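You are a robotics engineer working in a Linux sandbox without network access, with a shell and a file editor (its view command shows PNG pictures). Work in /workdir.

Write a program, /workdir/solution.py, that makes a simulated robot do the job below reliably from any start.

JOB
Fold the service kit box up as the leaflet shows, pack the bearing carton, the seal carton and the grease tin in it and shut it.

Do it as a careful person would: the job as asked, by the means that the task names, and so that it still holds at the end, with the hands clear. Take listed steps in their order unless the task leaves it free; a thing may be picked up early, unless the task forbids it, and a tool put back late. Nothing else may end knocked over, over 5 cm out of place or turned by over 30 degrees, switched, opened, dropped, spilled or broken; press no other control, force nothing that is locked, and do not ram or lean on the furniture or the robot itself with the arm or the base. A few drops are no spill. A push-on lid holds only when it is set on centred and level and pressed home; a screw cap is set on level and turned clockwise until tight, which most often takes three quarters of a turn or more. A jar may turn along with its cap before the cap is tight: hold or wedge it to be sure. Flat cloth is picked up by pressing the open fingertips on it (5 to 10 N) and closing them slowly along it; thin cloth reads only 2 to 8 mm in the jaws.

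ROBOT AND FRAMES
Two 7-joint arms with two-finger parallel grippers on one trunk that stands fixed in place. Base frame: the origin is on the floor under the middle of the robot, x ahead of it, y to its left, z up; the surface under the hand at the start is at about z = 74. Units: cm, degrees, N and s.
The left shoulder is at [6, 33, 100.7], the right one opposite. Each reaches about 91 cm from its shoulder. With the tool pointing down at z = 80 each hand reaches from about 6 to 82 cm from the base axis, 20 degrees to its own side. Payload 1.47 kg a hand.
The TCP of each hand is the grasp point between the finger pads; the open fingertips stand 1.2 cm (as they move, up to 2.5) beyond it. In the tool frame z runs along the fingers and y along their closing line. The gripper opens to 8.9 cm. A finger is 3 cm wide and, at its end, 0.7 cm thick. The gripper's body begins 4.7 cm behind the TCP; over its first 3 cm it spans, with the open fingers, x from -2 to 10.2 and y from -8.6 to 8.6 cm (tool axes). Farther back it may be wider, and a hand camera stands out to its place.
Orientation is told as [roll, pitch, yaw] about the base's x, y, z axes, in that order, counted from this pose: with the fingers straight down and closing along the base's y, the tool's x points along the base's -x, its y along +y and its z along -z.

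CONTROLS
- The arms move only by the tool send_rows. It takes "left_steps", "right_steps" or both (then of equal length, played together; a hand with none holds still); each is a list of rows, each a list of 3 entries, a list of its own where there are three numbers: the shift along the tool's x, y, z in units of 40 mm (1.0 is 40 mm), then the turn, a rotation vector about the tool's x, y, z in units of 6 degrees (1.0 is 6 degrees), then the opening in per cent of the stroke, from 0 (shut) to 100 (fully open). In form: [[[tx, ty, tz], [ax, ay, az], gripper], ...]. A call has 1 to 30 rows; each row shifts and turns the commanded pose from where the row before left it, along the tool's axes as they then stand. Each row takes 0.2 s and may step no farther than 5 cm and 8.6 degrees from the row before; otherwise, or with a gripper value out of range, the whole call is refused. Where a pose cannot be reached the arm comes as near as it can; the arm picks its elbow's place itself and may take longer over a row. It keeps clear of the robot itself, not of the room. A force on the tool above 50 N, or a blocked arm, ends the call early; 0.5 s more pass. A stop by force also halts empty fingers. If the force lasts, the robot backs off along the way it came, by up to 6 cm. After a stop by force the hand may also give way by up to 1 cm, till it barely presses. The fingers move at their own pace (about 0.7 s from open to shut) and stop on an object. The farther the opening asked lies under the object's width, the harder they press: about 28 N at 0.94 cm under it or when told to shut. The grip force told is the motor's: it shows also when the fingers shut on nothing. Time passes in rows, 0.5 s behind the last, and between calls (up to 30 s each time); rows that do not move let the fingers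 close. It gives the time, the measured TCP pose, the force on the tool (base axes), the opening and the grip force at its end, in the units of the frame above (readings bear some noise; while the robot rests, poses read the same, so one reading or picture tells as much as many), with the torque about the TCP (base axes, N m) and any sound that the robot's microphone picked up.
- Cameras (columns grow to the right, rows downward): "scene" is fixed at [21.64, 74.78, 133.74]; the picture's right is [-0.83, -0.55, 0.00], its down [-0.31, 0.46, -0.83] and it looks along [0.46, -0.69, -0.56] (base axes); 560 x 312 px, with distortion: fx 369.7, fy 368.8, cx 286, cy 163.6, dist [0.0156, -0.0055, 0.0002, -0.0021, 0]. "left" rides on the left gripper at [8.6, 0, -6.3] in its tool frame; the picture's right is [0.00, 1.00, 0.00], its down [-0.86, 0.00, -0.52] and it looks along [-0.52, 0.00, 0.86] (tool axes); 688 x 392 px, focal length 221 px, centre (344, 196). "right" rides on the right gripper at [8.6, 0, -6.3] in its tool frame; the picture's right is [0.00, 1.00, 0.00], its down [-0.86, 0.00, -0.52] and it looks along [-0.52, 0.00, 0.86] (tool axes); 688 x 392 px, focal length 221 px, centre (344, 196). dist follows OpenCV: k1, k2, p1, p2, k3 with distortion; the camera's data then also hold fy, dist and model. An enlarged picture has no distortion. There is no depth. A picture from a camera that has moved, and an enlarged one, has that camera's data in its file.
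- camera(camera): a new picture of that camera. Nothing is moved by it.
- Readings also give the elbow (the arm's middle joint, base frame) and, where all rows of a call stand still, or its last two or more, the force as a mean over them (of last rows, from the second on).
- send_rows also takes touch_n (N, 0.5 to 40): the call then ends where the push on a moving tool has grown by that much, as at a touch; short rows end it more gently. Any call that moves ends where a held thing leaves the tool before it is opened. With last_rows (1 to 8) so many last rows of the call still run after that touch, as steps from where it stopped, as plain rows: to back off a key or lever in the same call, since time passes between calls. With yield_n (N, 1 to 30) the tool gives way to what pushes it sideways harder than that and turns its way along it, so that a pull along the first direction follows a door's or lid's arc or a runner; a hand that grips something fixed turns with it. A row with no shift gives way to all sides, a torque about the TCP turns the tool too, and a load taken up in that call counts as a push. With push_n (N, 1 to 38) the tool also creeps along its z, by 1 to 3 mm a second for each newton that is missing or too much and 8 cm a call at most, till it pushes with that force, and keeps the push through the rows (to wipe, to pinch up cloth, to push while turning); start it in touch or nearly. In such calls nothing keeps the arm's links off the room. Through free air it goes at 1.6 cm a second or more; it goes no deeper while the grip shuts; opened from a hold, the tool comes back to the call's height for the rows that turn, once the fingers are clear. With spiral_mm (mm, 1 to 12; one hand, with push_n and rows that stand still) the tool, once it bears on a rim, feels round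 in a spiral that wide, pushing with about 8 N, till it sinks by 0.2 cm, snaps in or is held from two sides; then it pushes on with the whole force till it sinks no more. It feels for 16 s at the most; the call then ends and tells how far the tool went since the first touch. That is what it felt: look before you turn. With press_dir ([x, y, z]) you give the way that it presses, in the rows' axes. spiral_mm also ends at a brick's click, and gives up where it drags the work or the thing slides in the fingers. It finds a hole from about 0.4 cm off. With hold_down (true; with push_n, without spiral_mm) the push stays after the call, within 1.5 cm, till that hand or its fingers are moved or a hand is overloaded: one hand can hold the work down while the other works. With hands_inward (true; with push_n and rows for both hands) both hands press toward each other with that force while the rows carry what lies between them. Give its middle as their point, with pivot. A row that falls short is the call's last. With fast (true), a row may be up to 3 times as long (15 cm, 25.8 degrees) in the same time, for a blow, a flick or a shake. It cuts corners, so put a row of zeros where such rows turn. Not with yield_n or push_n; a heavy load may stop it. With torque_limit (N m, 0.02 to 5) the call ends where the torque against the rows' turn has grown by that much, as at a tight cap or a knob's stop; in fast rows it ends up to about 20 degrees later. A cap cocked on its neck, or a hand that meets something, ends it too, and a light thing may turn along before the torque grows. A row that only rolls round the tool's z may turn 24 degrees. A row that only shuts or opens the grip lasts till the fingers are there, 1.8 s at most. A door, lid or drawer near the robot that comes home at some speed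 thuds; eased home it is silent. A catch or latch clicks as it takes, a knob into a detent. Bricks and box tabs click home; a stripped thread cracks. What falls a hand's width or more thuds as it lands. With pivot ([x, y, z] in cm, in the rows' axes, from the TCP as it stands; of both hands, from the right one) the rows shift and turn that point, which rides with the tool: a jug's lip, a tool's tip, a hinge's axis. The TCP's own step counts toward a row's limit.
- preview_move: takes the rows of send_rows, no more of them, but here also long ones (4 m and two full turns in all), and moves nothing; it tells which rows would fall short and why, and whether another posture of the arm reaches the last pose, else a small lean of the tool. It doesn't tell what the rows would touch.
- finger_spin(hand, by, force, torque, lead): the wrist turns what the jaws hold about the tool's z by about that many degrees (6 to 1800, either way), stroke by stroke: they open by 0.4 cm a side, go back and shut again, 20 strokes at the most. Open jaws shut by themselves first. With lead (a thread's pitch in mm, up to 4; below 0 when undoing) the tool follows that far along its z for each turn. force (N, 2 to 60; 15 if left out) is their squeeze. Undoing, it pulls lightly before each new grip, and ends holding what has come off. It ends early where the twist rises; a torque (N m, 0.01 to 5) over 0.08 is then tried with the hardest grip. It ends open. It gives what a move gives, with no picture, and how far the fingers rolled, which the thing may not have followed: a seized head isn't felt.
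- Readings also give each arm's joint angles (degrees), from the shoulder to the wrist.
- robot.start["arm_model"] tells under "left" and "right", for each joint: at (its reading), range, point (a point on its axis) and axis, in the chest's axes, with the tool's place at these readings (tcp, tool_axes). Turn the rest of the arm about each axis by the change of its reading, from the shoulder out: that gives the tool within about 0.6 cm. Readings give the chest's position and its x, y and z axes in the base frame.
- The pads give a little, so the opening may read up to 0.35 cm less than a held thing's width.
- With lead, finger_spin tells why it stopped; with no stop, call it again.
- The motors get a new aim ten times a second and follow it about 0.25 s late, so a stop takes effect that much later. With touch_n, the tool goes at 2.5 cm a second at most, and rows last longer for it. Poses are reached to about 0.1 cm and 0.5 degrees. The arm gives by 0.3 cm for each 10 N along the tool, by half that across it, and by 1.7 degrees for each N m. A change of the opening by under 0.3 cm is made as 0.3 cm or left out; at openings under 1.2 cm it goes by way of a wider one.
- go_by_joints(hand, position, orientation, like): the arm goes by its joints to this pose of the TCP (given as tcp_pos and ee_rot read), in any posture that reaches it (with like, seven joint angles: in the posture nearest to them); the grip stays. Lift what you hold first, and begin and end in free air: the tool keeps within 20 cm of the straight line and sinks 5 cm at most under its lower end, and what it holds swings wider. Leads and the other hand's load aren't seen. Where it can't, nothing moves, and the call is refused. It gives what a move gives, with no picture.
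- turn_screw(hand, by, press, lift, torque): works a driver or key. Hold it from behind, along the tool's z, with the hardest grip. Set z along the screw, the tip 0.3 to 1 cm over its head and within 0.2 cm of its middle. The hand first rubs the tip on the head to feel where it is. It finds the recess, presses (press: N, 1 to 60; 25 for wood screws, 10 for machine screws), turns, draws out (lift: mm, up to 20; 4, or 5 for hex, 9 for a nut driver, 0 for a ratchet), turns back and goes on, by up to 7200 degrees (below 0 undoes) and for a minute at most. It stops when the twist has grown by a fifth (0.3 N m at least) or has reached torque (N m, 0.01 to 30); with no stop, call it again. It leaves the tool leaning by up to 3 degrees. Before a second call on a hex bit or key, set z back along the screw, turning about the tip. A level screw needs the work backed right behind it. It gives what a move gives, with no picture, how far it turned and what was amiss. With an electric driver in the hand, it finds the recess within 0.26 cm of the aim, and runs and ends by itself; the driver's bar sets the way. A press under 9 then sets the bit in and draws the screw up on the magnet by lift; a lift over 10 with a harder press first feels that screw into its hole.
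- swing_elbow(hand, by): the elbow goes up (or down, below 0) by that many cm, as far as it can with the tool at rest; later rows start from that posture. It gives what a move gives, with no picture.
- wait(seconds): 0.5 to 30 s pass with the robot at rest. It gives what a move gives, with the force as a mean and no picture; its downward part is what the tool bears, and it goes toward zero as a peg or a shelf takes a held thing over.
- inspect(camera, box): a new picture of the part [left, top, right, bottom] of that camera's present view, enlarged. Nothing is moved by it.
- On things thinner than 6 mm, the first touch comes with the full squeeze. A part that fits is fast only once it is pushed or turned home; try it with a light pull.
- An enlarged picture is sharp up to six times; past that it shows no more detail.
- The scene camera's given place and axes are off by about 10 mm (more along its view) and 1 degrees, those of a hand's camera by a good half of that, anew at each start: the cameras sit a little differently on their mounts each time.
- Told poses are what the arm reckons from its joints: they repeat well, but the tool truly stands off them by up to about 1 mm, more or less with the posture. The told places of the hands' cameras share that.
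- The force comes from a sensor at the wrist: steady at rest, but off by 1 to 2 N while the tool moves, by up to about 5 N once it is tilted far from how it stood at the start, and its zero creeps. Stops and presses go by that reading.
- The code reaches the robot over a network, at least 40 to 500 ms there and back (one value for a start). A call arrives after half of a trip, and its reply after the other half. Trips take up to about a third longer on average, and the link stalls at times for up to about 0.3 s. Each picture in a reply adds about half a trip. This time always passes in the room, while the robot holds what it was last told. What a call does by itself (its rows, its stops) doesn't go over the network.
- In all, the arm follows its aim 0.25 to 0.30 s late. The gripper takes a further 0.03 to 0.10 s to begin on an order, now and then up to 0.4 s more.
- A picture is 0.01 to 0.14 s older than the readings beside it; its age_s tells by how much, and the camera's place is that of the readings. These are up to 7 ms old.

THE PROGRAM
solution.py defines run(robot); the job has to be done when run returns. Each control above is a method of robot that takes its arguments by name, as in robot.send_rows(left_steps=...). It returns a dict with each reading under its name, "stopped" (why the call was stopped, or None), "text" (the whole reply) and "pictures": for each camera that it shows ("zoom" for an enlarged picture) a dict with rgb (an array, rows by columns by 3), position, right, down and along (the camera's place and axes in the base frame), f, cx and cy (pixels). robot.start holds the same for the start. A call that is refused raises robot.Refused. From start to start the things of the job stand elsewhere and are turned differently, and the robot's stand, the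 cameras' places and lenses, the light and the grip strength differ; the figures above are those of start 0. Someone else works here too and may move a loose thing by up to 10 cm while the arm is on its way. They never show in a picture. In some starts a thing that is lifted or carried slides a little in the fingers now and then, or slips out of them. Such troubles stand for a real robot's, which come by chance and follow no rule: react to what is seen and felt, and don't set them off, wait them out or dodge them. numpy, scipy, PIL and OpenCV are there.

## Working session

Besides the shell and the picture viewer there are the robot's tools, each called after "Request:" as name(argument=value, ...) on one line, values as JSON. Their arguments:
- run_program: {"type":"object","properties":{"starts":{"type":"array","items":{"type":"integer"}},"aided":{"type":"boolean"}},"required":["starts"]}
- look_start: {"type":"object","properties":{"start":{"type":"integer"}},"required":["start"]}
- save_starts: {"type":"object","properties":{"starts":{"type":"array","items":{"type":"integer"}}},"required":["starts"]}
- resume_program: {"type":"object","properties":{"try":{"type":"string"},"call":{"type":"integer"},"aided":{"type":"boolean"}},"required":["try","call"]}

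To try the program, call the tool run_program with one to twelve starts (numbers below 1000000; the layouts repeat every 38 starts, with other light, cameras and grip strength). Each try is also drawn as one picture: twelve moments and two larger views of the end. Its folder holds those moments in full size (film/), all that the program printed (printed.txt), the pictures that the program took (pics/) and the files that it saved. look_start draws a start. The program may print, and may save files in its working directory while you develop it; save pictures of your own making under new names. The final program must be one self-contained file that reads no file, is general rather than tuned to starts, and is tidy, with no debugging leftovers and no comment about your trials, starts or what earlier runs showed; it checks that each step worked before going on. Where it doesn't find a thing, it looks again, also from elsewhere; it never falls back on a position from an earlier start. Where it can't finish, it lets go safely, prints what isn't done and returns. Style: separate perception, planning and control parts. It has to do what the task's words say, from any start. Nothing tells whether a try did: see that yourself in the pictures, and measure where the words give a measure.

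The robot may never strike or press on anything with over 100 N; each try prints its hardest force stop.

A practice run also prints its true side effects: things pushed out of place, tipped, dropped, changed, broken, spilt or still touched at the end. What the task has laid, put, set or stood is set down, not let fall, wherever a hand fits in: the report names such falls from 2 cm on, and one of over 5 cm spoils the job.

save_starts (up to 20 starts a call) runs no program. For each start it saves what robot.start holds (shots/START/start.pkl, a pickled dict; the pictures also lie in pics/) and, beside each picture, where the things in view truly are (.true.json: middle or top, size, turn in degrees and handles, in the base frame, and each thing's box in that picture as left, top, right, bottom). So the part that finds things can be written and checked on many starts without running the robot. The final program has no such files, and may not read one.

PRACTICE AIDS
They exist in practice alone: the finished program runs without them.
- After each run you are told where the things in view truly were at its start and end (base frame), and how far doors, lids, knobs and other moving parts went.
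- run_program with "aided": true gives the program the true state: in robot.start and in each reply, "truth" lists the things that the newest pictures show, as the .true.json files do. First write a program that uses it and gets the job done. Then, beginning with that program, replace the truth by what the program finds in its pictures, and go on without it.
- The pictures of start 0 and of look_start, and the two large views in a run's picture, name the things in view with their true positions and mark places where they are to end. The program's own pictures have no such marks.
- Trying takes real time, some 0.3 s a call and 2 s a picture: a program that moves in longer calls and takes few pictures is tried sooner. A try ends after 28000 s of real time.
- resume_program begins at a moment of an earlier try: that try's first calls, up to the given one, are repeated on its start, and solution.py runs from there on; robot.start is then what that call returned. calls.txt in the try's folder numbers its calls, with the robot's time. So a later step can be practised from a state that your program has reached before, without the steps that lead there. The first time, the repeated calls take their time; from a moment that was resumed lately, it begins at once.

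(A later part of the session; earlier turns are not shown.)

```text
   !!@150 left hand out of reach, approached as far as the arm can: row 1 (row 1: the arm would meet the robot's body; short by 2.4 cm and 0
  look@161 BAD (91, 80) [-0.05  0.09 -0.04]
   !!@176 left hand out of reach, approached as far as the arm can: row 19 (row 19: the arm would meet the robot's body; short by 1.8 cm and
   !!@176 right hand out of reach, approached as far as the arm can: row 19 (row 19: the arm would meet the robot's body; short by 1.4 cm an
   !!@176 heard: thud
  look@180 BAD (0, 3) [ 0.8 14.4 30. ]
  look@186 BAD (0, 14) [ 0.8 14.4 30. ]
  look@190 BAD (0, 33) [ 0.8 14.4 30. ]
making room: the box does not look as it should
  look@194 BAD (0, 8) [ 0.8 14.4 30. ]
  look@196 BAD (0, 9) [ 0.8 14.4 30. ]
  look@200 BAD (0, 32) [ 0.8 14.4 30. ]
Stopped: the box does not look as it should. Not done: fold the sides up; fold the ears in; roll the front wall over and lock it; fold the wings and t
end  cpu 23

start 25: the program ran to its end; ended at 1184 s after 607 calls; force stops 0; side effects: none; picture: runs/067_start25/film.png
truly, at the start (base frame, cm): service kit box middle [57.2, -7.7, 74.1], turned -8.0 degrees; bearing carton middle [73.5, -34.7, 74.8], turned 27.0 degrees; service kit box inside top [57.3, -7.5, 74.3], turned -8.0 degrees; seal carton middle [60.3, -34.0, 74.8], turned -132.0 degrees; grease tin middle [61.7, 28.3, 74.9], turned -167.0 degrees; service kit box left lid wing middle [49.9, 13.4, 74.1], turned to 0.0 degrees (shut 90.0, open 0.0); service kit box left back ear middle [47.7, 3.7, 74.1], turned to 0.0 degrees (shut 90.0, open 0.0); service kit box lid middle [59.9, 11.8, 74.1], turned to 0.0 degrees (shut 90.0, open 0.0);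 service kit box back wall middle [58.6, 2.3, 74.1], turned to -0.0 degrees (shut 90.0, open 0.0); service kit box left side middle [46.3, -6.2, 74.1], turned to 0.0 degrees (shut 90.0, open 0.0); service kit box lid flap middle [61.2, 20.8, 74.1], turned to 0.0 degrees (shut 90.0, open 0.0); service kit box left front ear middle [44.9, -16.2, 74.1], turned to 0.0 degrees (shut 90.0, open 0.0); service kit box right lid wing middle [70.0, 10.6, 74.1], turned to 0.0 degrees (shut 90.0, open 0.0); service kit box inner wall middle [55.2, -22.0, 74.1], turned to 0.0 degrees (shut 90.0, open 0.0); service kit box wall top middle [55.5, -19.9, 74.1], turned to 0.0 degrees (shut 90.0, open 0.0); service kit box front wall middle [55.8, -17.7, 74.1], turned to -0.0 degrees (shut 90.0, open 0.0)
truly, at the end (base frame, cm): service kit box middle [55.7, -5.9, 74.1], turned -1.0 degrees; service kit box inside top [55.7, -5.8, 74.3], turned -1.0 degrees; service kit box wall top middle [55.6, -13.8, 77.9], turned to 91.4 degrees (shut 90.0, open 0.0); service kit box front wall middle [55.5, -14.1, 76.1], turned to 89.2 degrees (shut 90.0, open 0.0); service kit box inner wall middle [55.6, -13.4, 76.1], turned to 87.5 degrees (shut 90.0, open 0.0); service kit box lid middle [55.7, -5.4, 77.6], turned to 93.9 degrees (shut 90.0, open 0.0); service kit box right side middle [64.8, -6.1, 76.1], turned to 89.3 degrees (shut 90.0, open 0.0); service kit box left side middle [46.5, -5.8, 76.1], turned to 89.3 degrees (shut 90.0, open 0.0); service kit box back wall middle [55.8, 2.3, 76.1], turned to 88.6 degrees (shut 90.0, open 0.0); leaflet middle [86.0, 12.0, 87.3], turned -86.0 degrees
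truly, parts that move: service kit box left lid wing turns from 90 (shut) to 0 (open) degrees: 0 at the start, -0.1 to 172 on the way, 100.7 at the end; service kit box left back ear turns from 90 (shut) to 0 (open) degrees: 0 at the start, -78.9 to 158.4 on the way, 89.4 at the end; service kit box lid turns from 90 (shut) to 0 (open) degrees: 0 at the start, -1.1 to 93.9 on the way, 93.9 at the end; service kit box back wall turns from 90 (shut) to 0 (open) degrees: -0 at the start, -1.6 to 90.7 on the way, 88.6 at the end; service kit box left side turns from 90 (shut) to 0 (open) degrees: 0 at the start, -0.1 to 160.8 on the way, 89.3 at the end; service kit box lid flap turns from 90 (shut) to 0 (open) degrees: 0 at the start, -0.1 to 99.1 on the way, 85.9 at the end; service kit box left front ear turns from 90 (shut) to 0 (open) degrees: 0 at the start, -78.9 to 156.4 on the way, 89.5 at the end; service kit box right lid wing turns from 90 (shut) to 0 (open) degrees: 0 at the start, -0.1 to 172 on the way, 99.9 at the end
The box is folded, packed and shut.
end fS=89 nS=89 fFE=90 nFE=90 fBE=89 nBE=89 FW=89 WT=91 IW=88 BW=89 LID=94 fW=100 nW=101 FL=86 cpu 49

start 27: the program ran to its end; ended at 1133 s after 600 calls; force stops 0; side effects: none; picture: runs/067_start27/film.png
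truly, at the start (base frame, cm): service kit box middle [43.4, -8.2, 74.1], turned -8.0 degrees; bearing carton middle [65.7, -27.3, 74.8], turned -150.0 degrees; service kit box inside top [43.4, -8.0, 74.3], turned -8.0 degrees; seal carton middle [44.9, -35.2, 74.8], turned 96.0 degrees; grease tin middle [63.5, 18.6, 74.9], turned 60.0 degrees; service kit box lid middle [46.2, 11.2, 74.1], turned to 0.0 degrees (shut 90.0, open 0.0); service kit box lid flap middle [47.5, 20.2, 74.1], turned to 0.0 degrees (shut 90.0, open 0.0); service kit box left lid wing middle [36.2, 12.9, 74.1], turned to 0.0 degrees (shut 90.0, open 0.0); service kit box back wall middle [44.8, 1.8, 74.1], turned to -0.0 degrees (shut 90.0, open 0.0); service kit box right lid wing middle [56.3, 10.0, 74.1], turned to 0.0 degrees (shut 90.0, open 0.0); service kit box left back ear middle [33.9, 3.3, 74.1], turned to 0.0 degrees (shut 90.0, open 0.0); service kit box inner wall middle [41.3, -22.6, 74.1], turned to 0.0 degrees (shut 90.0, open 0.0); service kit box wall top middle [41.6, -20.4, 74.1], turned to 0.0 degrees (shut 90.0, open 0.0); service kit box right back ear middle [55.7, 0.1, 74.1], turned to 0.0 degrees (shut 90.0, open 0.0); service kit box front wall middle [41.9, -18.2, 74.1], turned to -0.0 degrees (shut 90.0, open 0.0); service kit box left front ear middle [31.0, -16.7, 74.1], turned to 0.0 degrees (shut 90.0, open 0.0)
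truly, at the end (base frame, cm): service kit box inside top [49.2, -5.9, 74.3], turned 0.0 degrees; service kit box wall top middle [49.1, -13.9, 78.0], turned to 90.6 degrees (shut 90.0, open 0.0); service kit box front wall middle [49.1, -14.2, 76.1], turned to 89.2 degrees (shut 90.0, open 0.0); service kit box inner wall middle [49.1, -13.5, 76.1], turned to 88.3 degrees (shut 90.0, open 0.0); service kit box lid middle [49.2, -5.4, 77.6], turned to 94.6 degrees (shut 90.0, open 0.0); service kit box right side middle [58.3, -6.1, 76.1], turned to 90.0 degrees (shut 90.0, open 0.0); service kit box left side middle [40.0, -6.0, 76.1], turned to 89.4 degrees (shut 90.0, open 0.0); service kit box back wall middle [49.2, 2.2, 76.1], turned to 87.9 degrees (shut 90.0, open 0.0); leaflet middle [83.7, 5.6, 87.3], turned -75.0 degrees
truly, parts that move: service kit box lid turns from 90 (shut) to 0 (open) degrees: 0 at the start, -1.2 to 94.6 on the way, 94.6 at the end; service kit box lid flap turns from 90 (shut) to 0 (open) degrees: 0 at the start, -0.1 to 98.1 on the way, 85 at the end; service kit box left lid wing turns from 90 (shut) to 0 (open) degrees: 0 at the start, 0 to 172 on the way, 100.6 at the end; service kit box back wall turns from 90 (shut) to 0 (open) degrees: -0 at the start, -1.5 to 90.7 on the way, 87.9 at the end; service kit box right lid wing turns from 90 (shut) to 0 (open) degrees: 0 at the start, -0.1 to 172 on the way, 99.7 at the end; service kit box left back ear turns from 90 (shut) to 0 (open) degrees: 0 at the start, -78.9 to 157.5 on the way, 89.3 at the end; service kit box inner wall turns from 90 (shut) to 0 (open) degrees: 0 at the start, 0 to 104.9 on the way, 88.3 at the end; service kit box wall top turns from 90 (shut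) to 0 (open) degrees: 0 at the start, 0 to 98.2 on the way, 90.6 at the end
The box is folded, packed and shut.
end fS=90 nS=89 fFE=90 nFE=90 fBE=89 nBE=89 FW=89 WT=91 IW=88 BW=88 LID=95 fW=100 nW=101 FL=85 cpu 46

start 31: the program ran to its end; ended at 1359 s after 666 calls; force stops 0; side effects: none; picture: runs/067_start31/film.png
truly, at the start (base frame, cm): service kit box middle [53.5, -0.6, 74.1], turned 23.0 degrees; bearing carton middle [50.7, -29.6, 74.8], turned 51.0 degrees; service kit box inside top [53.4, -0.4, 74.3], turned 23.0 degrees; seal carton middle [63.8, -23.7, 74.8], turned -129.0 degrees; grease tin middle [46.4, 35.7, 74.9], turned 31.0 degrees; service kit box back wall middle [49.6, 8.8, 74.1], turned to -0.0 degrees (shut 90.0, open 0.0); service kit box lid middle [46.0, 17.6, 74.1], turned to 0.0 degrees (shut 90.0, open 0.0); service kit box left back ear middle [39.5, 4.5, 74.1], turned to 0.0 degrees (shut 90.0, open 0.0); service kit box left lid wing middle [36.5, 14.0, 74.1], turned to 0.0 degrees (shut 90.0, open 0.0); service kit box right back ear middle [59.9, 12.9, 74.1], turned to 0.0 degrees (shut 90.0, open 0.0); service kit box right lid wing middle [55.2, 21.7, 74.1], turned to 0.0 degrees (shut 90.0, open 0.0); service kit box lid flap middle [42.5, 26.0, 74.1], turned to 0.0 degrees (shut 90.0, open 0.0); service kit box left side middle [43.3, -4.8, 74.1], turned to 0.0 degrees (shut 90.0, open 0.0); service kit box right side middle [63.7, 3.7, 74.1], turned to 0.0 degrees (shut 90.0, open 0.0); service kit box left front ear middle [47.2, -14.2, 74.1], turned to 0.0 degrees (shut 90.0, open 0.0); service kit box front wall middle [57.3, -9.9, 74.1], turned to -0.0 degrees (shut 90.0, open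 0.0)
truly, at the end (base frame, cm): service kit box inside top [51.4, -5.6, 74.3], turned 0.0 degrees; service kit box wall top middle [51.4, -13.6, 77.9], turned to 92.1 degrees (shut 90.0, open 0.0); service kit box front wall middle [51.4, -13.9, 76.1], turned to 89.2 degrees (shut 90.0, open 0.0); service kit box inner wall middle [51.4, -13.2, 76.1], turned to 86.8 degrees (shut 90.0, open 0.0); service kit box lid middle [51.4, -5.1, 77.6], turned to 94.7 degrees (shut 90.0, open 0.0); service kit box left lid wing middle [43.0, -5.3, 76.2], turned to 101.9 degrees (shut 90.0, open 0.0); service kit box left side middle [42.2, -5.8, 76.1], turned to 89.7 degrees (shut 90.0, open 0.0); service kit box right side middle [60.6, -5.7, 76.1], turned to 89.4 degrees (shut 90.0, open 0.0); service kit box back wall middle [51.4, 2.5, 76.1], turned to 87.8 degrees (shut 90.0, open 0.0); leaflet middle [82.6, 2.6, 87.3], turned -82.0 degrees
truly, parts that move: service kit box back wall turns from 90 (shut) to 0 (open) degrees: -0 at the start, -1.1 to 90.7 on the way, 87.8 at the end; service kit box lid turns from 90 (shut) to 0 (open) degrees: 0 at the start, -1.1 to 94.7 on the way, 94.7 at the end; service kit box left back ear turns from 90 (shut) to 0 (open) degrees: 0 at the start, -78.9 to 158.9 on the way, 89.3 at the end; service kit box left lid wing turns from 90 (shut) to 0 (open) degrees: 0 at the start, -0.1 to 172 on the way, 101.9 at the end; service kit box right back ear turns from 90 (shut) to 0 (open) degrees: 0 at the start, -78.9 to 156 on the way, 89.3 at the end; service kit box right lid wing turns from 90 (shut) to 0 (open) degrees: 0 at the start, -0.1 to 172 on the way, 100.1 at the end; service kit box lid flap turns from 90 (shut) to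 0 (open) degrees: 0 at the start, -0.1 to 99.5 on the way, 84.9 at the end; service kit box left side turns from 90 (shut) to 0 (open) degrees: 0 at the start, 0 to 160.7 on the way, 89.7 at the end
The box is folded, packed and shut.
end fS=89 nS=90 fFE=90 nFE=90 fBE=89 nBE=89 FW=89 WT=92 IW=87 BW=88 LID=95 fW=100 nW=102 FL=85 cpu 49

start 32: the program ran to its end; ended at 1204 s after 623 calls; force stops 0; side effects: none; picture: runs/067_start32/film.png
truly, at the start (base frame, cm): service kit box middle [55.3, -0.6, 74.1], turned 25.0 degrees; bearing carton middle [70.5, -36.1, 74.8], turned 99.0 degrees; service kit box inside top [55.3, -0.5, 74.3], turned 25.0 degrees; seal carton middle [60.8, -27.7, 74.8], turned 54.0 degrees; grease tin middle [52.5, 41.7, 74.9], turned -91.0 degrees; service kit box lid middle [47.1, 17.2, 74.1], turned to 0.0 degrees (shut 90.0, open 0.0); service kit box right lid wing middle [56.2, 21.7, 74.1], turned to 0.0 degrees (shut 90.0, open 0.0); service kit box lid flap middle [43.3, 25.4, 74.1], turned to 0.0 degrees (shut 90.0, open 0.0); service kit box back wall middle [51.1, 8.5, 74.1], turned to -0.0 degrees (shut 90.0, open 0.0); service kit box left lid wing middle [37.8, 13.2, 74.1], turned to 0.0 degrees (shut 90.0, open 0.0); service kit box right back ear middle [61.1, 13.1, 74.1], turned to 0.0 degrees (shut 90.0, open 0.0); service kit box left back ear middle [41.1, 3.8, 74.1], turned to 0.0 degrees (shut 90.0, open 0.0); service kit box inner wall middle [61.4, -13.8, 74.1], turned to 0.0 degrees (shut 90.0, open 0.0); service kit box left front ear middle [49.6, -14.5, 74.1], turned to 0.0 degrees (shut 90.0, open 0.0); service kit box wall top middle [60.5, -11.8, 74.1], turned to 0.0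 degrees (shut 90.0, open 0.0); service kit box right side middle [65.4, 4.0, 74.1], turned to 0.0 degrees (shut 90.0, open 0.0)
truly, at the end (base frame, cm): service kit box inside top [51.0, -4.7, 74.3], turned 3.0 degrees; service kit box wall top middle [51.4, -12.7, 77.9], turned to 90.9 degrees (shut 90.0, open 0.0); service kit box front wall middle [51.5, -13.0, 76.1], turned to 89.2 degrees (shut 90.0, open 0.0); service kit box inner wall middle [51.4, -12.3, 76.1], turned to 88.4 degrees (shut 90.0, open 0.0); service kit box lid middle [51.0, -4.1, 77.6], turned to 95.5 degrees (shut 90.0, open 0.0); service kit box left side middle [41.9, -5.3, 76.1], turned to 89.5 degrees (shut 90.0, open 0.0); service kit box right side middle [60.2, -4.3, 76.1], turned to 89.5 degrees (shut 90.0, open 0.0); service kit box back wall middle [50.6, 3.4, 76.1], turned to 86.9 degrees (shut 90.0, open 0.0); leaflet middle [84.7, 10.6, 87.3], turned -75.0 degrees
truly, parts that move: service kit box lid turns from 90 (shut) to 0 (open) degrees: 0 at the start, -1 to 95.5 on the way, 95.5 at the end; service kit box right lid wing turns from 90 (shut) to 0 (open) degrees: 0 at the start, -0.1 to 172 on the way, 99.8 at the end; service kit box lid flap turns from 90 (shut) to 0 (open) degrees: 0 at the start, -0.1 to 101.4 on the way, 83.4 at the end; service kit box back wall turns from 90 (shut) to 0 (open) degrees: -0 at the start, -1.5 to 90.7 on the way, 86.9 at the end; service kit box left lid wing turns from 90 (shut) to 0 (open) degrees: 0 at the start, -0.1 to 172 on the way, 100.4 at the end; service kit box right back ear turns from 90 (shut) to 0 (open) degrees: 0 at the start, -78.9 to 156.4 on the way, 89.3 at the end; service kit box left back ear turns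 from 90 (shut) to 0 (open) degrees: 0 at the start, -78.9 to 157.1 on the way, 89.2 at the end; service kit box inner wall turns from 90 (shut) to 0 (open) degrees: 0 at the start, -1.5 to 109.1 on the way, 88.4 at the end
The box is folded, packed and shut.
end fS=90 nS=90 fFE=90 nFE=90 fBE=89 nBE=89 FW=89 WT=91 IW=88 BW=87 LID=96 fW=100 nW=100 FL=83 cpu 50

start 34: the program ran to its end; ended at 1289 s after 726 calls; force stops 0; side effects: none; picture: runs/067_start34/film.png
truly, at the start (base frame, cm): service kit box middle [56.6, -7.5, 74.1], turned 150.0 degrees; bearing carton middle [68.3, -30.0, 74.8], turned -168.0 degrees; service kit box inside top [56.6, -7.6, 74.3], turned 150.0 degrees; seal carton middle [53.5, -46.6, 74.8], turned -6.0 degrees; grease tin middle [52.7, 31.8, 74.9], turned 48.0 degrees; service kit box right front ear middle [52.1, 6.8, 74.1], turned to 0.0 degrees (shut 90.0, open 0.0); service kit box right side middle [47.0, -2.0, 74.1], turned to 0.0 degrees (shut 90.0, open 0.0); service kit box front wall middle [61.6, 1.3, 74.1], turned to -0.0 degrees (shut 90.0, open 0.0); service kit box right back ear middle [42.1, -10.7, 74.1], turned to 0.0 degrees (shut 90.0, open 0.0); service kit box wall top middle [62.7, 3.2, 74.1], turned to 0.0 degrees (shut 90.0, open 0.0); service kit box inner wall middle [63.8, 5.1, 74.1], turned to 0.0 degrees (shut 90.0, open 0.0); service kit box right lid wing middle [38.0, -19.7, 74.1], turned to 0.0 degrees (shut 90.0, open 0.0); service kit box back wall middle [51.6, -16.2, 74.1], turned to -0.0 degrees (shut 90.0, open 0.0); service kit box lid middle [46.9, -24.5, 74.1], turned to 0.0 degrees (shut 90.0, open 0.0); service kit box lid flap middle [42.4, -32.4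, 74.1], turned to 0.0 degrees (shut 90.0, open 0.0); service kit box left front ear middle [71.3, -4.1, 74.1], turned to 0.0 degrees (shut 90.0, open 0.0)
truly, at the end (base frame, cm): service kit box inside top [53.2, 5.3, 74.3], turned -180.0 degrees; service kit box wall top middle [53.2, 13.4, 78.0], turned to 90.6 degrees (shut 90.0, open 0.0); service kit box front wall middle [53.2, 13.7, 76.1], turned to 89.2 degrees (shut 90.0, open 0.0); service kit box inner wall middle [53.2, 13.0, 76.1], turned to 88.4 degrees (shut 90.0, open 0.0); service kit box lid middle [53.2, 4.9, 77.6], turned to 94.6 degrees (shut 90.0, open 0.0); service kit box right side middle [44.1, 5.5, 76.1], turned to 89.8 degrees (shut 90.0, open 0.0); service kit box left side middle [62.4, 5.5, 76.1], turned to 89.4 degrees (shut 90.0, open 0.0); service kit box back wall middle [53.2, -2.7, 76.1], turned to 87.9 degrees (shut 90.0, open 0.0); leaflet middle [89.9, -14.6, 87.3], turned -81.0 degrees
truly, parts that move: service kit box right front ear turns from 90 (shut) to 0 (open) degrees: 0 at the start, -78.9 to 156.2 on the way, 89.5 at the end; service kit box right side turns from 90 (shut) to 0 (open) degrees: 0 at the start, 0 to 160.6 on the way, 89.8 at the end; service kit box front wall turns from 90 (shut) to 0 (open) degrees: -0 at the start, -0 to 90.7 on the way, 89.2 at the end; service kit box right back ear turns from 90 (shut) to 0 (open) degrees: 0 at the start, -78.9 to 158.8 on the way, 89.4 at the end; service kit box wall top turns from 90 (shut) to 0 (open) degrees: 0 at the start, 0 to 98.2 on the way, 90.6 at the end; service kit box inner wall turns from 90 (shut) to 0 (open) degrees: 0 at the start, 0 to 108.9 on the way, 88.4 at the end; service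 kit box right lid wing turns from 90 (shut) to 0 (open) degrees: 0 at the start, -0.1 to 172 on the way, 101.3 at the end; service kit box back wall turns from 90 (shut) to 0 (open) degrees: -0 at the start, -1.4 to 90.7 on the way, 87.9 at the end
  look@201 BAD (55, 101) [ 0.2   0.16 -0.2 ]
  look@202 BAD (54, 104) [ 0.2   0.16 -0.2 ]
  look@204 BAD (75, 80) [ 0.2   0.16 -0.2 ]
raising the near side: the box does not look as it should
  look@280 BAD (190, 80) [ 0.03 -0.06  0.48]
The box is folded, packed and shut.
end fS=89 nS=90 fFE=90 nFE=90 fBE=89 nBE=89 FW=89 WT=91 IW=88 BW=88 LID=95 fW=100 nW=101 FL=85 cpu 60

start 35: the program ran to its end; ended at 1356 s after 624 calls; force stops 0; side effects: none; picture: runs/067_start35/film.png
truly, at the start (base frame, cm): service kit box middle [46.0, -16.8, 74.1], turned -20.0 degrees; bearing carton middle [40.4, -48.1, 74.8], turned -133.0 degrees; service kit box inside top [46.1, -16.6, 74.3], turned -20.0 degrees; seal carton middle [69.6, -39.8, 74.8], turned 127.0 degrees; grease tin middle [58.6, 29.9, 74.9], turned -141.0 degrees; service kit box left lid wing middle [43.1, 5.3, 74.1], turned to 0.0 degrees (shut 90.0, open 0.0); service kit box right front ear middle [53.0, -30.1, 74.1], turned to 0.0 degrees (shut 90.0, open 0.0); service kit box inner wall middle [41.2, -30.5, 74.1], turned to 0.0 degrees (shut 90.0, open 0.0); service kit box left back ear middle [39.0, -3.7, 74.1], turned to 0.0 degrees (shut 90.0, open 0.0); service kit box wall top middle [41.9, -28.4, 74.1], turned to 0.0 degrees (shut 90.0, open 0.0); service kit box front wall middle [42.6, -26.3, 74.1], turned to -0.0 degrees (shut 90.0, open 0.0); service kit box lid middle [52.6, 1.7, 74.1], turned to 0.0 degrees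 (shut 90.0, open 0.0); service kit box back wall middle [49.4, -7.3, 74.1], turned to -0.0 degrees (shut 90.0, open 0.0); service kit box lid flap middle [55.6, 10.3, 74.1], turned to 0.0 degrees (shut 90.0, open 0.0); service kit box left side middle [35.6, -13.1, 74.1], turned to 0.0 degrees (shut 90.0, open 0.0); service kit box right side middle [56.4, -20.5, 74.1], turned to 0.0 degrees (shut 90.0, open 0.0)
truly, at the end (base frame, cm): service kit box middle [53.2, -4.9, 74.1], turned 0.0 degrees; service kit box inside top [53.2, -4.7, 74.3], turned 0.0 degrees; service kit box wall top middle [53.2, -12.7, 77.9], turned to 93.8 degrees (shut 90.0, open 0.0); service kit box front wall middle [53.2, -13.0, 76.1], turned to 89.2 degrees (shut 90.0, open 0.0); service kit box inner wall middle [53.2, -12.3, 76.0], turned to 85.2 degrees (shut 90.0, open 0.0); service kit box lid flap middle [53.2, -11.9, 75.8], turned to 83.8 degrees (shut 90.0, open 0.0); service kit box lid middle [53.2, -4.2, 77.6], turned to 95.5 degrees (shut 90.0, open 0.0); service kit box left side middle [44.0, -4.8, 76.1], turned to 89.5 degrees (shut 90.0, open 0.0); service kit box right side middle [62.3, -4.9, 76.1], turned to 90.2 degrees (shut 90.0, open 0.0); service kit box back wall middle [53.2, 3.4, 76.1], turned to 86.9 degrees (shut 90.0, open 0.0); leaflet middle [84.5, -8.2, 87.3], turned -94.0 degrees
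truly, parts that move: service kit box left lid wing turns from 90 (shut) to 0 (open) degrees: 0 at the start, 0 to 172 on the way, 101.3 at the end; service kit box right front ear turns from 90 (shut) to 0 (open) degrees: 0 at the start, -78.9 to 158.7 on the way, 89.5 at the end; service kit box inner wall turns from 90 (shut) to 0 (open) degrees: 0 at the start, -1.5 to 104.4 on the way, 85.2 at the end; service kit box left back ear turns from 90 (shut) to 0 (open) degrees: 0 at the start, -78.9 to 157.2 on the way, 89.2 at the end; service kit box wall top turns from 90 (shut) to 0 (open) degrees: 0 at the start, 0 to 98.6 on the way, 93.8 at the end; service kit box front wall turns from 90 (shut) to 0 (open) degrees: -0 at the start, -0 to 91 on the way, 89.2 at the end; service kit box lid turns from 90 (shut) to 0 (open) degrees: 0 at the start, -0.9 to 95.5 on the way, 95.5 at the end; service kit box back wall turns from 90 (shut) to 0 (open) degrees: -0 at the start, -2.5 to 90.7 on the way, 86.9 at the end
  look@210 BAD (215, 84) [-0.01  0.26 -0.18]
The box is folded, packed and shut.
end fS=90 nS=90 fFE=90 nFE=90 fBE=89 nBE=89 FW=89 WT=94 IW=85 BW=87 LID=96 fW=100 nW=101 FL=84 cpu 46

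start 37: the program ran to its end; ended at 1322 s after 679 calls; force stops 0; side effects: none; picture: runs/067_start37/film.png
truly, at the start (base frame, cm): service kit box middle [51.9, -5.7, 74.1], turned 174.0 degrees; bearing carton middle [71.8, -48.2, 74.8], turned 35.0 degrees; service kit box inside top [51.9, -5.9, 74.3], turned 174.0 degrees; seal carton middle [46.3, -42.4, 74.8], turned -93.0 degrees; grease tin middle [62.4, 18.1, 74.9], turned 37.0 degrees; service kit box lid flap middle [48.9, -34.3, 74.1], turned to 0.0 degrees (shut 90.0, open 0.0); service kit box lid middle [49.9, -25.3, 74.1], turned to 0.0 degrees (shut 90.0, open 0.0); service kit box right lid wing middle [39.8, -24.5, 74.1], turned to 0.0 degrees (shut 90.0, open 0.0); service kit box right front ear middle [42.0, 5.5, 74.1], turned to 0.0 degrees (shut 90.0, open 0.0); service kit box left lid wing middle [59.9, -26.6, 74.1], turned to 0.0 degrees (shut 90.0, open 0.0); service kit box right side middle [40.9, -4.6, 74.1], turned to 0.0 degrees (shut 90.0, open 0.0); service kit box front wall middle [52.9, 4.3, 74.1], turned to -0.0 degrees (shut 90.0, open 0.0); service kit box wall top middle [53.2, 6.5, 74.1], turned to 0.0 degrees (shut 90.0, open 0.0); service kit box back wall middle [50.8, -15.8, 74.1], turned to -0.0 degrees (shut 90.0, open 0.0); service kit box inner wall middle [53.4, 8.7, 74.1], turned to 0.0 degrees (shut 90.0, open 0.0); service kit box right back ear middle [39.9, -14.5, 74.1], turned to 0.0 degrees (shut 90.0, open 0.0)
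truly, at the end (base frame, cm): service kit box inside top [53.8, 3.8, 74.3], turned 178.0 degrees; service kit box wall top middle [54.1, 11.8, 78.0], turned to 88.8 degrees (shut 90.0, open 0.0); service kit box front wall middle [54.1, 12.1, 76.1], turned to 89.2 degrees (shut 90.0, open 0.0); service kit box inner wall middle [54.1, 11.4, 76.1], turned to 90.2 degrees (shut 90.0, open 0.0); service kit box lid middle [53.8, 3.2, 77.6], turned to 95.5 degrees (shut 90.0, open 0.0); service kit box right side middle [44.6, 4.2, 76.1], turned to 89.5 degrees (shut 90.0, open 0.0); service kit box right lid wing middle [45.4, 3.7, 76.2], turned to 101.3 degrees (shut 90.0, open 0.0); service kit box left side middle [63.0, 3.6, 76.1], turned to 89.5 degrees (shut 90.0, open 0.0); service kit box back wall middle [53.5, -4.3, 76.1], turned to 86.9 degrees (shut 90.0, open 0.0); leaflet middle [88.1, -18.3, 87.3], turned -94.0 degrees
truly, parts that move: service kit box lid flap turns from 90 (shut) to 0 (open) degrees: 0 at the start, -0.1 to 102.8 on the way, 83.8 at the end; service kit box lid turns from 90 (shut) to 0 (open) degrees: 0 at the start, -1.1 to 95.6 on the way, 95.5 at the end; service kit box right lid wing turns from 90 (shut) to 0 (open) degrees: 0 at the start, -0.1 to 172 on the way, 101.3 at the end; service kit box right front ear turns from 90 (shut) to 0 (open) degrees: 0 at the start, -78.9 to 156.9 on the way, 89.5 at the end; service kit box left lid wing turns from 90 (shut) to 0 (open) degrees: 0 at the start, -0.1 to 172 on the way, 99.8 at the end; service kit box right side turns from 90 (shut) to 0 (open) degrees: 0 at the start, 0 to 160.6 on the way, 89.5 at the end; service kit box front wall turns from 90 (shut) to 0 (open) degrees: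 -0 at the start, -0 to 90.7 on the way, 89.2 at the end; service kit box wall top turns from 90 (shut) to 0 (open) degrees: 0 at the start, 0 to 98.1 on the way, 88.8 at the end
  look@208 BAD (196, 92) [-0.02 -0.11 -0.05]
  look@299 BAD (81, 31) [-0.04 -0.04 -0.01] FW=40/36 WT=0/37
  look@429 BAD (57, 26) [ 0.03 -0.06  0.11] nW=12/41
  look@447 BAD (88, 38) [ 0.09  0.12 -0.05] nW=57/102 FL=12/17
  look@456 BAD (86, 31) [ 0.03  0.12 -0.11] fW=12/41 FL=10/17
shutting the lid: the flap does not go in
  look@636 BAD (264, 193) [-0.13  0.51  0.  ] BW=18/89 LID=0/92 FL=51/88
  look@638 BAD (265, 187) [-0.13  0.51  0.  ] BW=18/89 LID=0/92 FL=51/88
The box is folded, packed and shut.
end fS=90 nS=90 fFE=90 nFE=90 fBE=89 nBE=89 FW=89 WT=89 IW=90 BW=87 LID=96 fW=100 nW=101 FL=84 cpu 54

start 15: the program ran to its end; ended at 1322 s after 643 calls; force stops 0; side effects: none; picture: runs/067_start15/film.png
truly, at the start (base frame, cm): service kit box middle [42.0, -15.4, 74.1], turned 15.0 degrees; bearing carton middle [42.6, -38.0, 74.8], turned -65.0 degrees; service kit box inside top [42.0, -15.2, 74.3], turned 15.0 degrees; seal carton middle [57.0, -35.7, 74.8], turned 71.0 degrees; grease tin middle [59.8, 35.0, 74.9], turned 33.0 degrees; service kit box inner wall middle [45.9, -29.4, 74.1], turned to 0.0 degrees (shut 90.0, open 0.0); service kit box wall top middle [45.3, -27.2, 74.1], turned to 0.0 degrees (shut 90.0, open 0.0); service kit box front wall middle [44.7, -25.1, 74.1], turned to -0.0 degrees (shut 90.0, open 0.0); service kit box left front ear middle [34.1, -28.1, 74.1], turned to 0.0 degrees (shut 90.0, open 0.0); service kit box right front ear middle [55.4, -22.2, 74.1], turned to 0.0 degrees (shut 90.0, open 0.0); service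 kit box lid middle [36.8, 3.5, 74.1], turned to 0.0 degrees (shut 90.0, open 0.0); service kit box lid flap middle [34.3, 12.3, 74.1], turned to 0.0 degrees (shut 90.0, open 0.0); service kit box right lid wing middle [46.5, 6.5, 74.1], turned to 0.0 degrees (shut 90.0, open 0.0); service kit box back wall middle [39.3, -5.7, 74.1], turned to -0.0 degrees (shut 90.0, open 0.0); service kit box left lid wing middle [26.9, 1.1, 74.1], turned to 0.0 degrees (shut 90.0, open 0.0); service kit box right back ear middle [50.0, -2.8, 74.1], turned to 0.0 degrees (shut 90.0, open 0.0)
truly, at the end (base frame, cm): service kit box inside top [43.8, -3.5, 74.3], turned 2.0 degrees; service kit box wall top middle [44.1, -11.6, 77.9], turned to 93.7 degrees (shut 90.0, open 0.0); service kit box front wall middle [44.1, -11.9, 76.1], turned to 89.2 degrees (shut 90.0, open 0.0); service kit box inner wall middle [44.1, -11.2, 76.0], turned to 85.2 degrees (shut 90.0, open 0.0); service kit box lid middle [43.8, -3.0, 77.6], turned to 95.5 degrees (shut 90.0, open 0.0); service kit box left side middle [34.7, -4.1, 76.1], turned to 89.5 degrees (shut 90.0, open 0.0); service kit box left lid wing middle [35.3, -3.5, 76.2], turned to 97.6 degrees (shut 90.0, open 0.0); service kit box right side middle [53.0, -3.4, 76.1], turned to 90.0 degrees (shut 90.0, open 0.0); service kit box back wall middle [43.5, 4.5, 76.1], turned to 86.9 degrees (shut 90.0, open 0.0); leaflet middle [74.9, -2.5, 87.3], turned -97.0 degrees
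truly, parts that move: service kit box inner wall turns from 90 (shut) to 0 (open) degrees: 0 at the start, -1.1 to 108.8 on the way, 85.2 at the end; service kit box wall top turns from 90 (shut) to 0 (open) degrees: 0 at the start, 0 to 97.9 on the way, 93.7 at the end; service kit box front wall turns from 90 (shut) to 0 (open) degrees: -0 at the start, -0 to 90.8 on the way, 89.2 at the end; service kit box left front ear turns from 90 (shut) to 0 (open) degrees: 0 at the start, -78.9 to 159.5 on the way, 89.5 at the end; service kit box right front ear turns from 90 (shut) to 0 (open) degrees: 0 at the start, -78.9 to 157.2 on the way, 89.5 at the end; service kit box lid turns from 90 (shut) to 0 (open) degrees: 0 at the start, -1.2 to 95.5 on the way, 95.5 at the end; service kit box lid flap turns from 90 (shut) to 0 (open) degrees: 0 at the start, -0.1 to 105.2 on the way, 83.8 at the end; service kit box right lid wing turns from 90 (shut) to 0 (open) degrees: 0 at the start, -0.1 to 172 on the way, 100.7 at the end
shutting the lid: the flap does not go in
The box is folded, packed and shut.
end fS=90 nS=90 fFE=90 nFE=90 fBE=89 nBE=89 FW=89 WT=94 IW=85 BW=87 LID=96 fW=101 nW=98 FL=84 cpu 48

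start 4: the program ran to its end; ended at 1314 s after 651 calls; force stops 0; side effects: none; picture: runs/067_start4/film.png
truly, at the start (base frame, cm): service kit box middle [51.9, 21.7, 74.1], turned 178.0 degrees; bearing carton middle [73.1, -5.1, 74.8], turned -107.0 degrees; service kit box inside top [51.9, 21.5, 74.3], turned 178.0 degrees; seal carton middle [71.2, -20.7, 74.8], turned -147.0 degrees; grease tin middle [73.3, 5.9, 74.9], turned -154.0 degrees; service kit box lid flap middle [51.0, -7.0, 74.1], turned to 0.0 degrees (shut 90.0, open 0.0); service kit box right lid wing middle [41.1, 2.2, 74.1], turned to 0.0 degrees (shut 90.0, open 0.0); service kit box lid middle [51.3, 2.1, 74.1], turned to 0.0 degrees (shut 90.0, open 0.0); service kit box left lid wing middle [61.4, 1.5, 74.1], turned to 0.0 degrees (shut 90.0, open 0.0); service kit box right side middle [40.9, 22.1, 74.1], turned to 0.0 degrees (shut 90.0, open 0.0); service kit box right back ear middle [40.6, 12.1, 74.1], turned to 0.0 degrees (shut 90.0, open 0.0); service kit box back wall middle [51.6, 11.6, 74.1], turned to -0.0 degrees (shut 90.0, open 0.0); service kit box right front ear middle [41.3, 32.2, 74.1], turned to 0.0 degrees (shut 90.0, open 0.0); service kit box front wall middle [52.3, 31.8, 74.1], turned to -0.0 degrees (shut 90.0, open 0.0); service kit box left back ear middle [62.6, 11.3, 74.1], turned to 0.0 degrees (shut 90.0, open 0.0); service kit box wall top middle [52.4, 34.0, 74.1], turned to 0.0 degrees (shut 90.0, open 0.0)
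truly, at the end (base frame, cm): service kit box inside top [55.9, 6.4, 74.3], turned 179.0 degrees; service kit box wall top middle [55.9, 14.4, 77.9], turned to 92.2 degrees (shut 90.0, open 0.0); service kit box front wall middle [56.0, 14.7, 76.1], turned to 89.2 degrees (shut 90.0, open 0.0); service kit box inner wall middle [55.9, 14.0, 76.1], turned to 86.8 degrees (shut 90.0, open 0.0); service kit box lid middle [55.8, 5.9, 77.6], turned to 95.4 degrees (shut 90.0, open 0.0); service kit box right side middle [46.7, 6.7, 76.1], turned to 89.5 degrees (shut 90.0, open 0.0); service kit box right lid wing middle [47.4, 6.2, 76.2], turned to 101.0 degrees (shut 90.0, open 0.0); service kit box left side middle [65.0, 6.4, 76.1], turned to 89.5 degrees (shut 90.0, open 0.0); service kit box back wall middle [55.8, -1.7, 76.1], turned to 87.0 degrees (shut 90.0, open 0.0); leaflet middle [96.9, 15.3, 87.3], turned -78.0 degrees
truly, parts that move: service kit box lid flap turns from 90 (shut) to 0 (open) degrees: 0 at the start, -0.1 to 101.8 on the way, 83.9 at the end; service kit box right lid wing turns from 90 (shut) to 0 (open) degrees: 0 at the start, -0.1 to 172 on the way, 101 at the end; service kit box lid turns from 90 (shut) to 0 (open) degrees: 0 at the start, -1.1 to 95.4 on the way, 95.4 at the end; service kit box left lid wing turns from 90 (shut) to 0 (open) degrees: 0 at the start, -0.1 to 172 on the way, 99.8 at the end; service kit box right side turns from 90 (shut) to 0 (open) degrees: 0 at the start, -0.1 to 160.9 on the way, 89.5 at the end; service kit box right back ear turns from 90 (shut) to 0 (open) degrees: 0 at the start, -78.9 to 157.8 on the way, 89.2 at the end; service kit box back wall turns from 90 (shut) to 0 (open) degrees: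 -0 at the start, -2 to 90.7 on the way, 87 at the end; service kit box right front ear turns from 90 (shut) to 0 (open) degrees: 0 at the start, -78.9 to 160.8 on the way, 89.5 at the end
The box is folded, packed and shut.
end fS=90 nS=90 fFE=90 nFE=90 fBE=89 nBE=89 FW=89 WT=92 IW=87 BW=87 LID=95 fW=100 nW=101 FL=84 cpu 55
```

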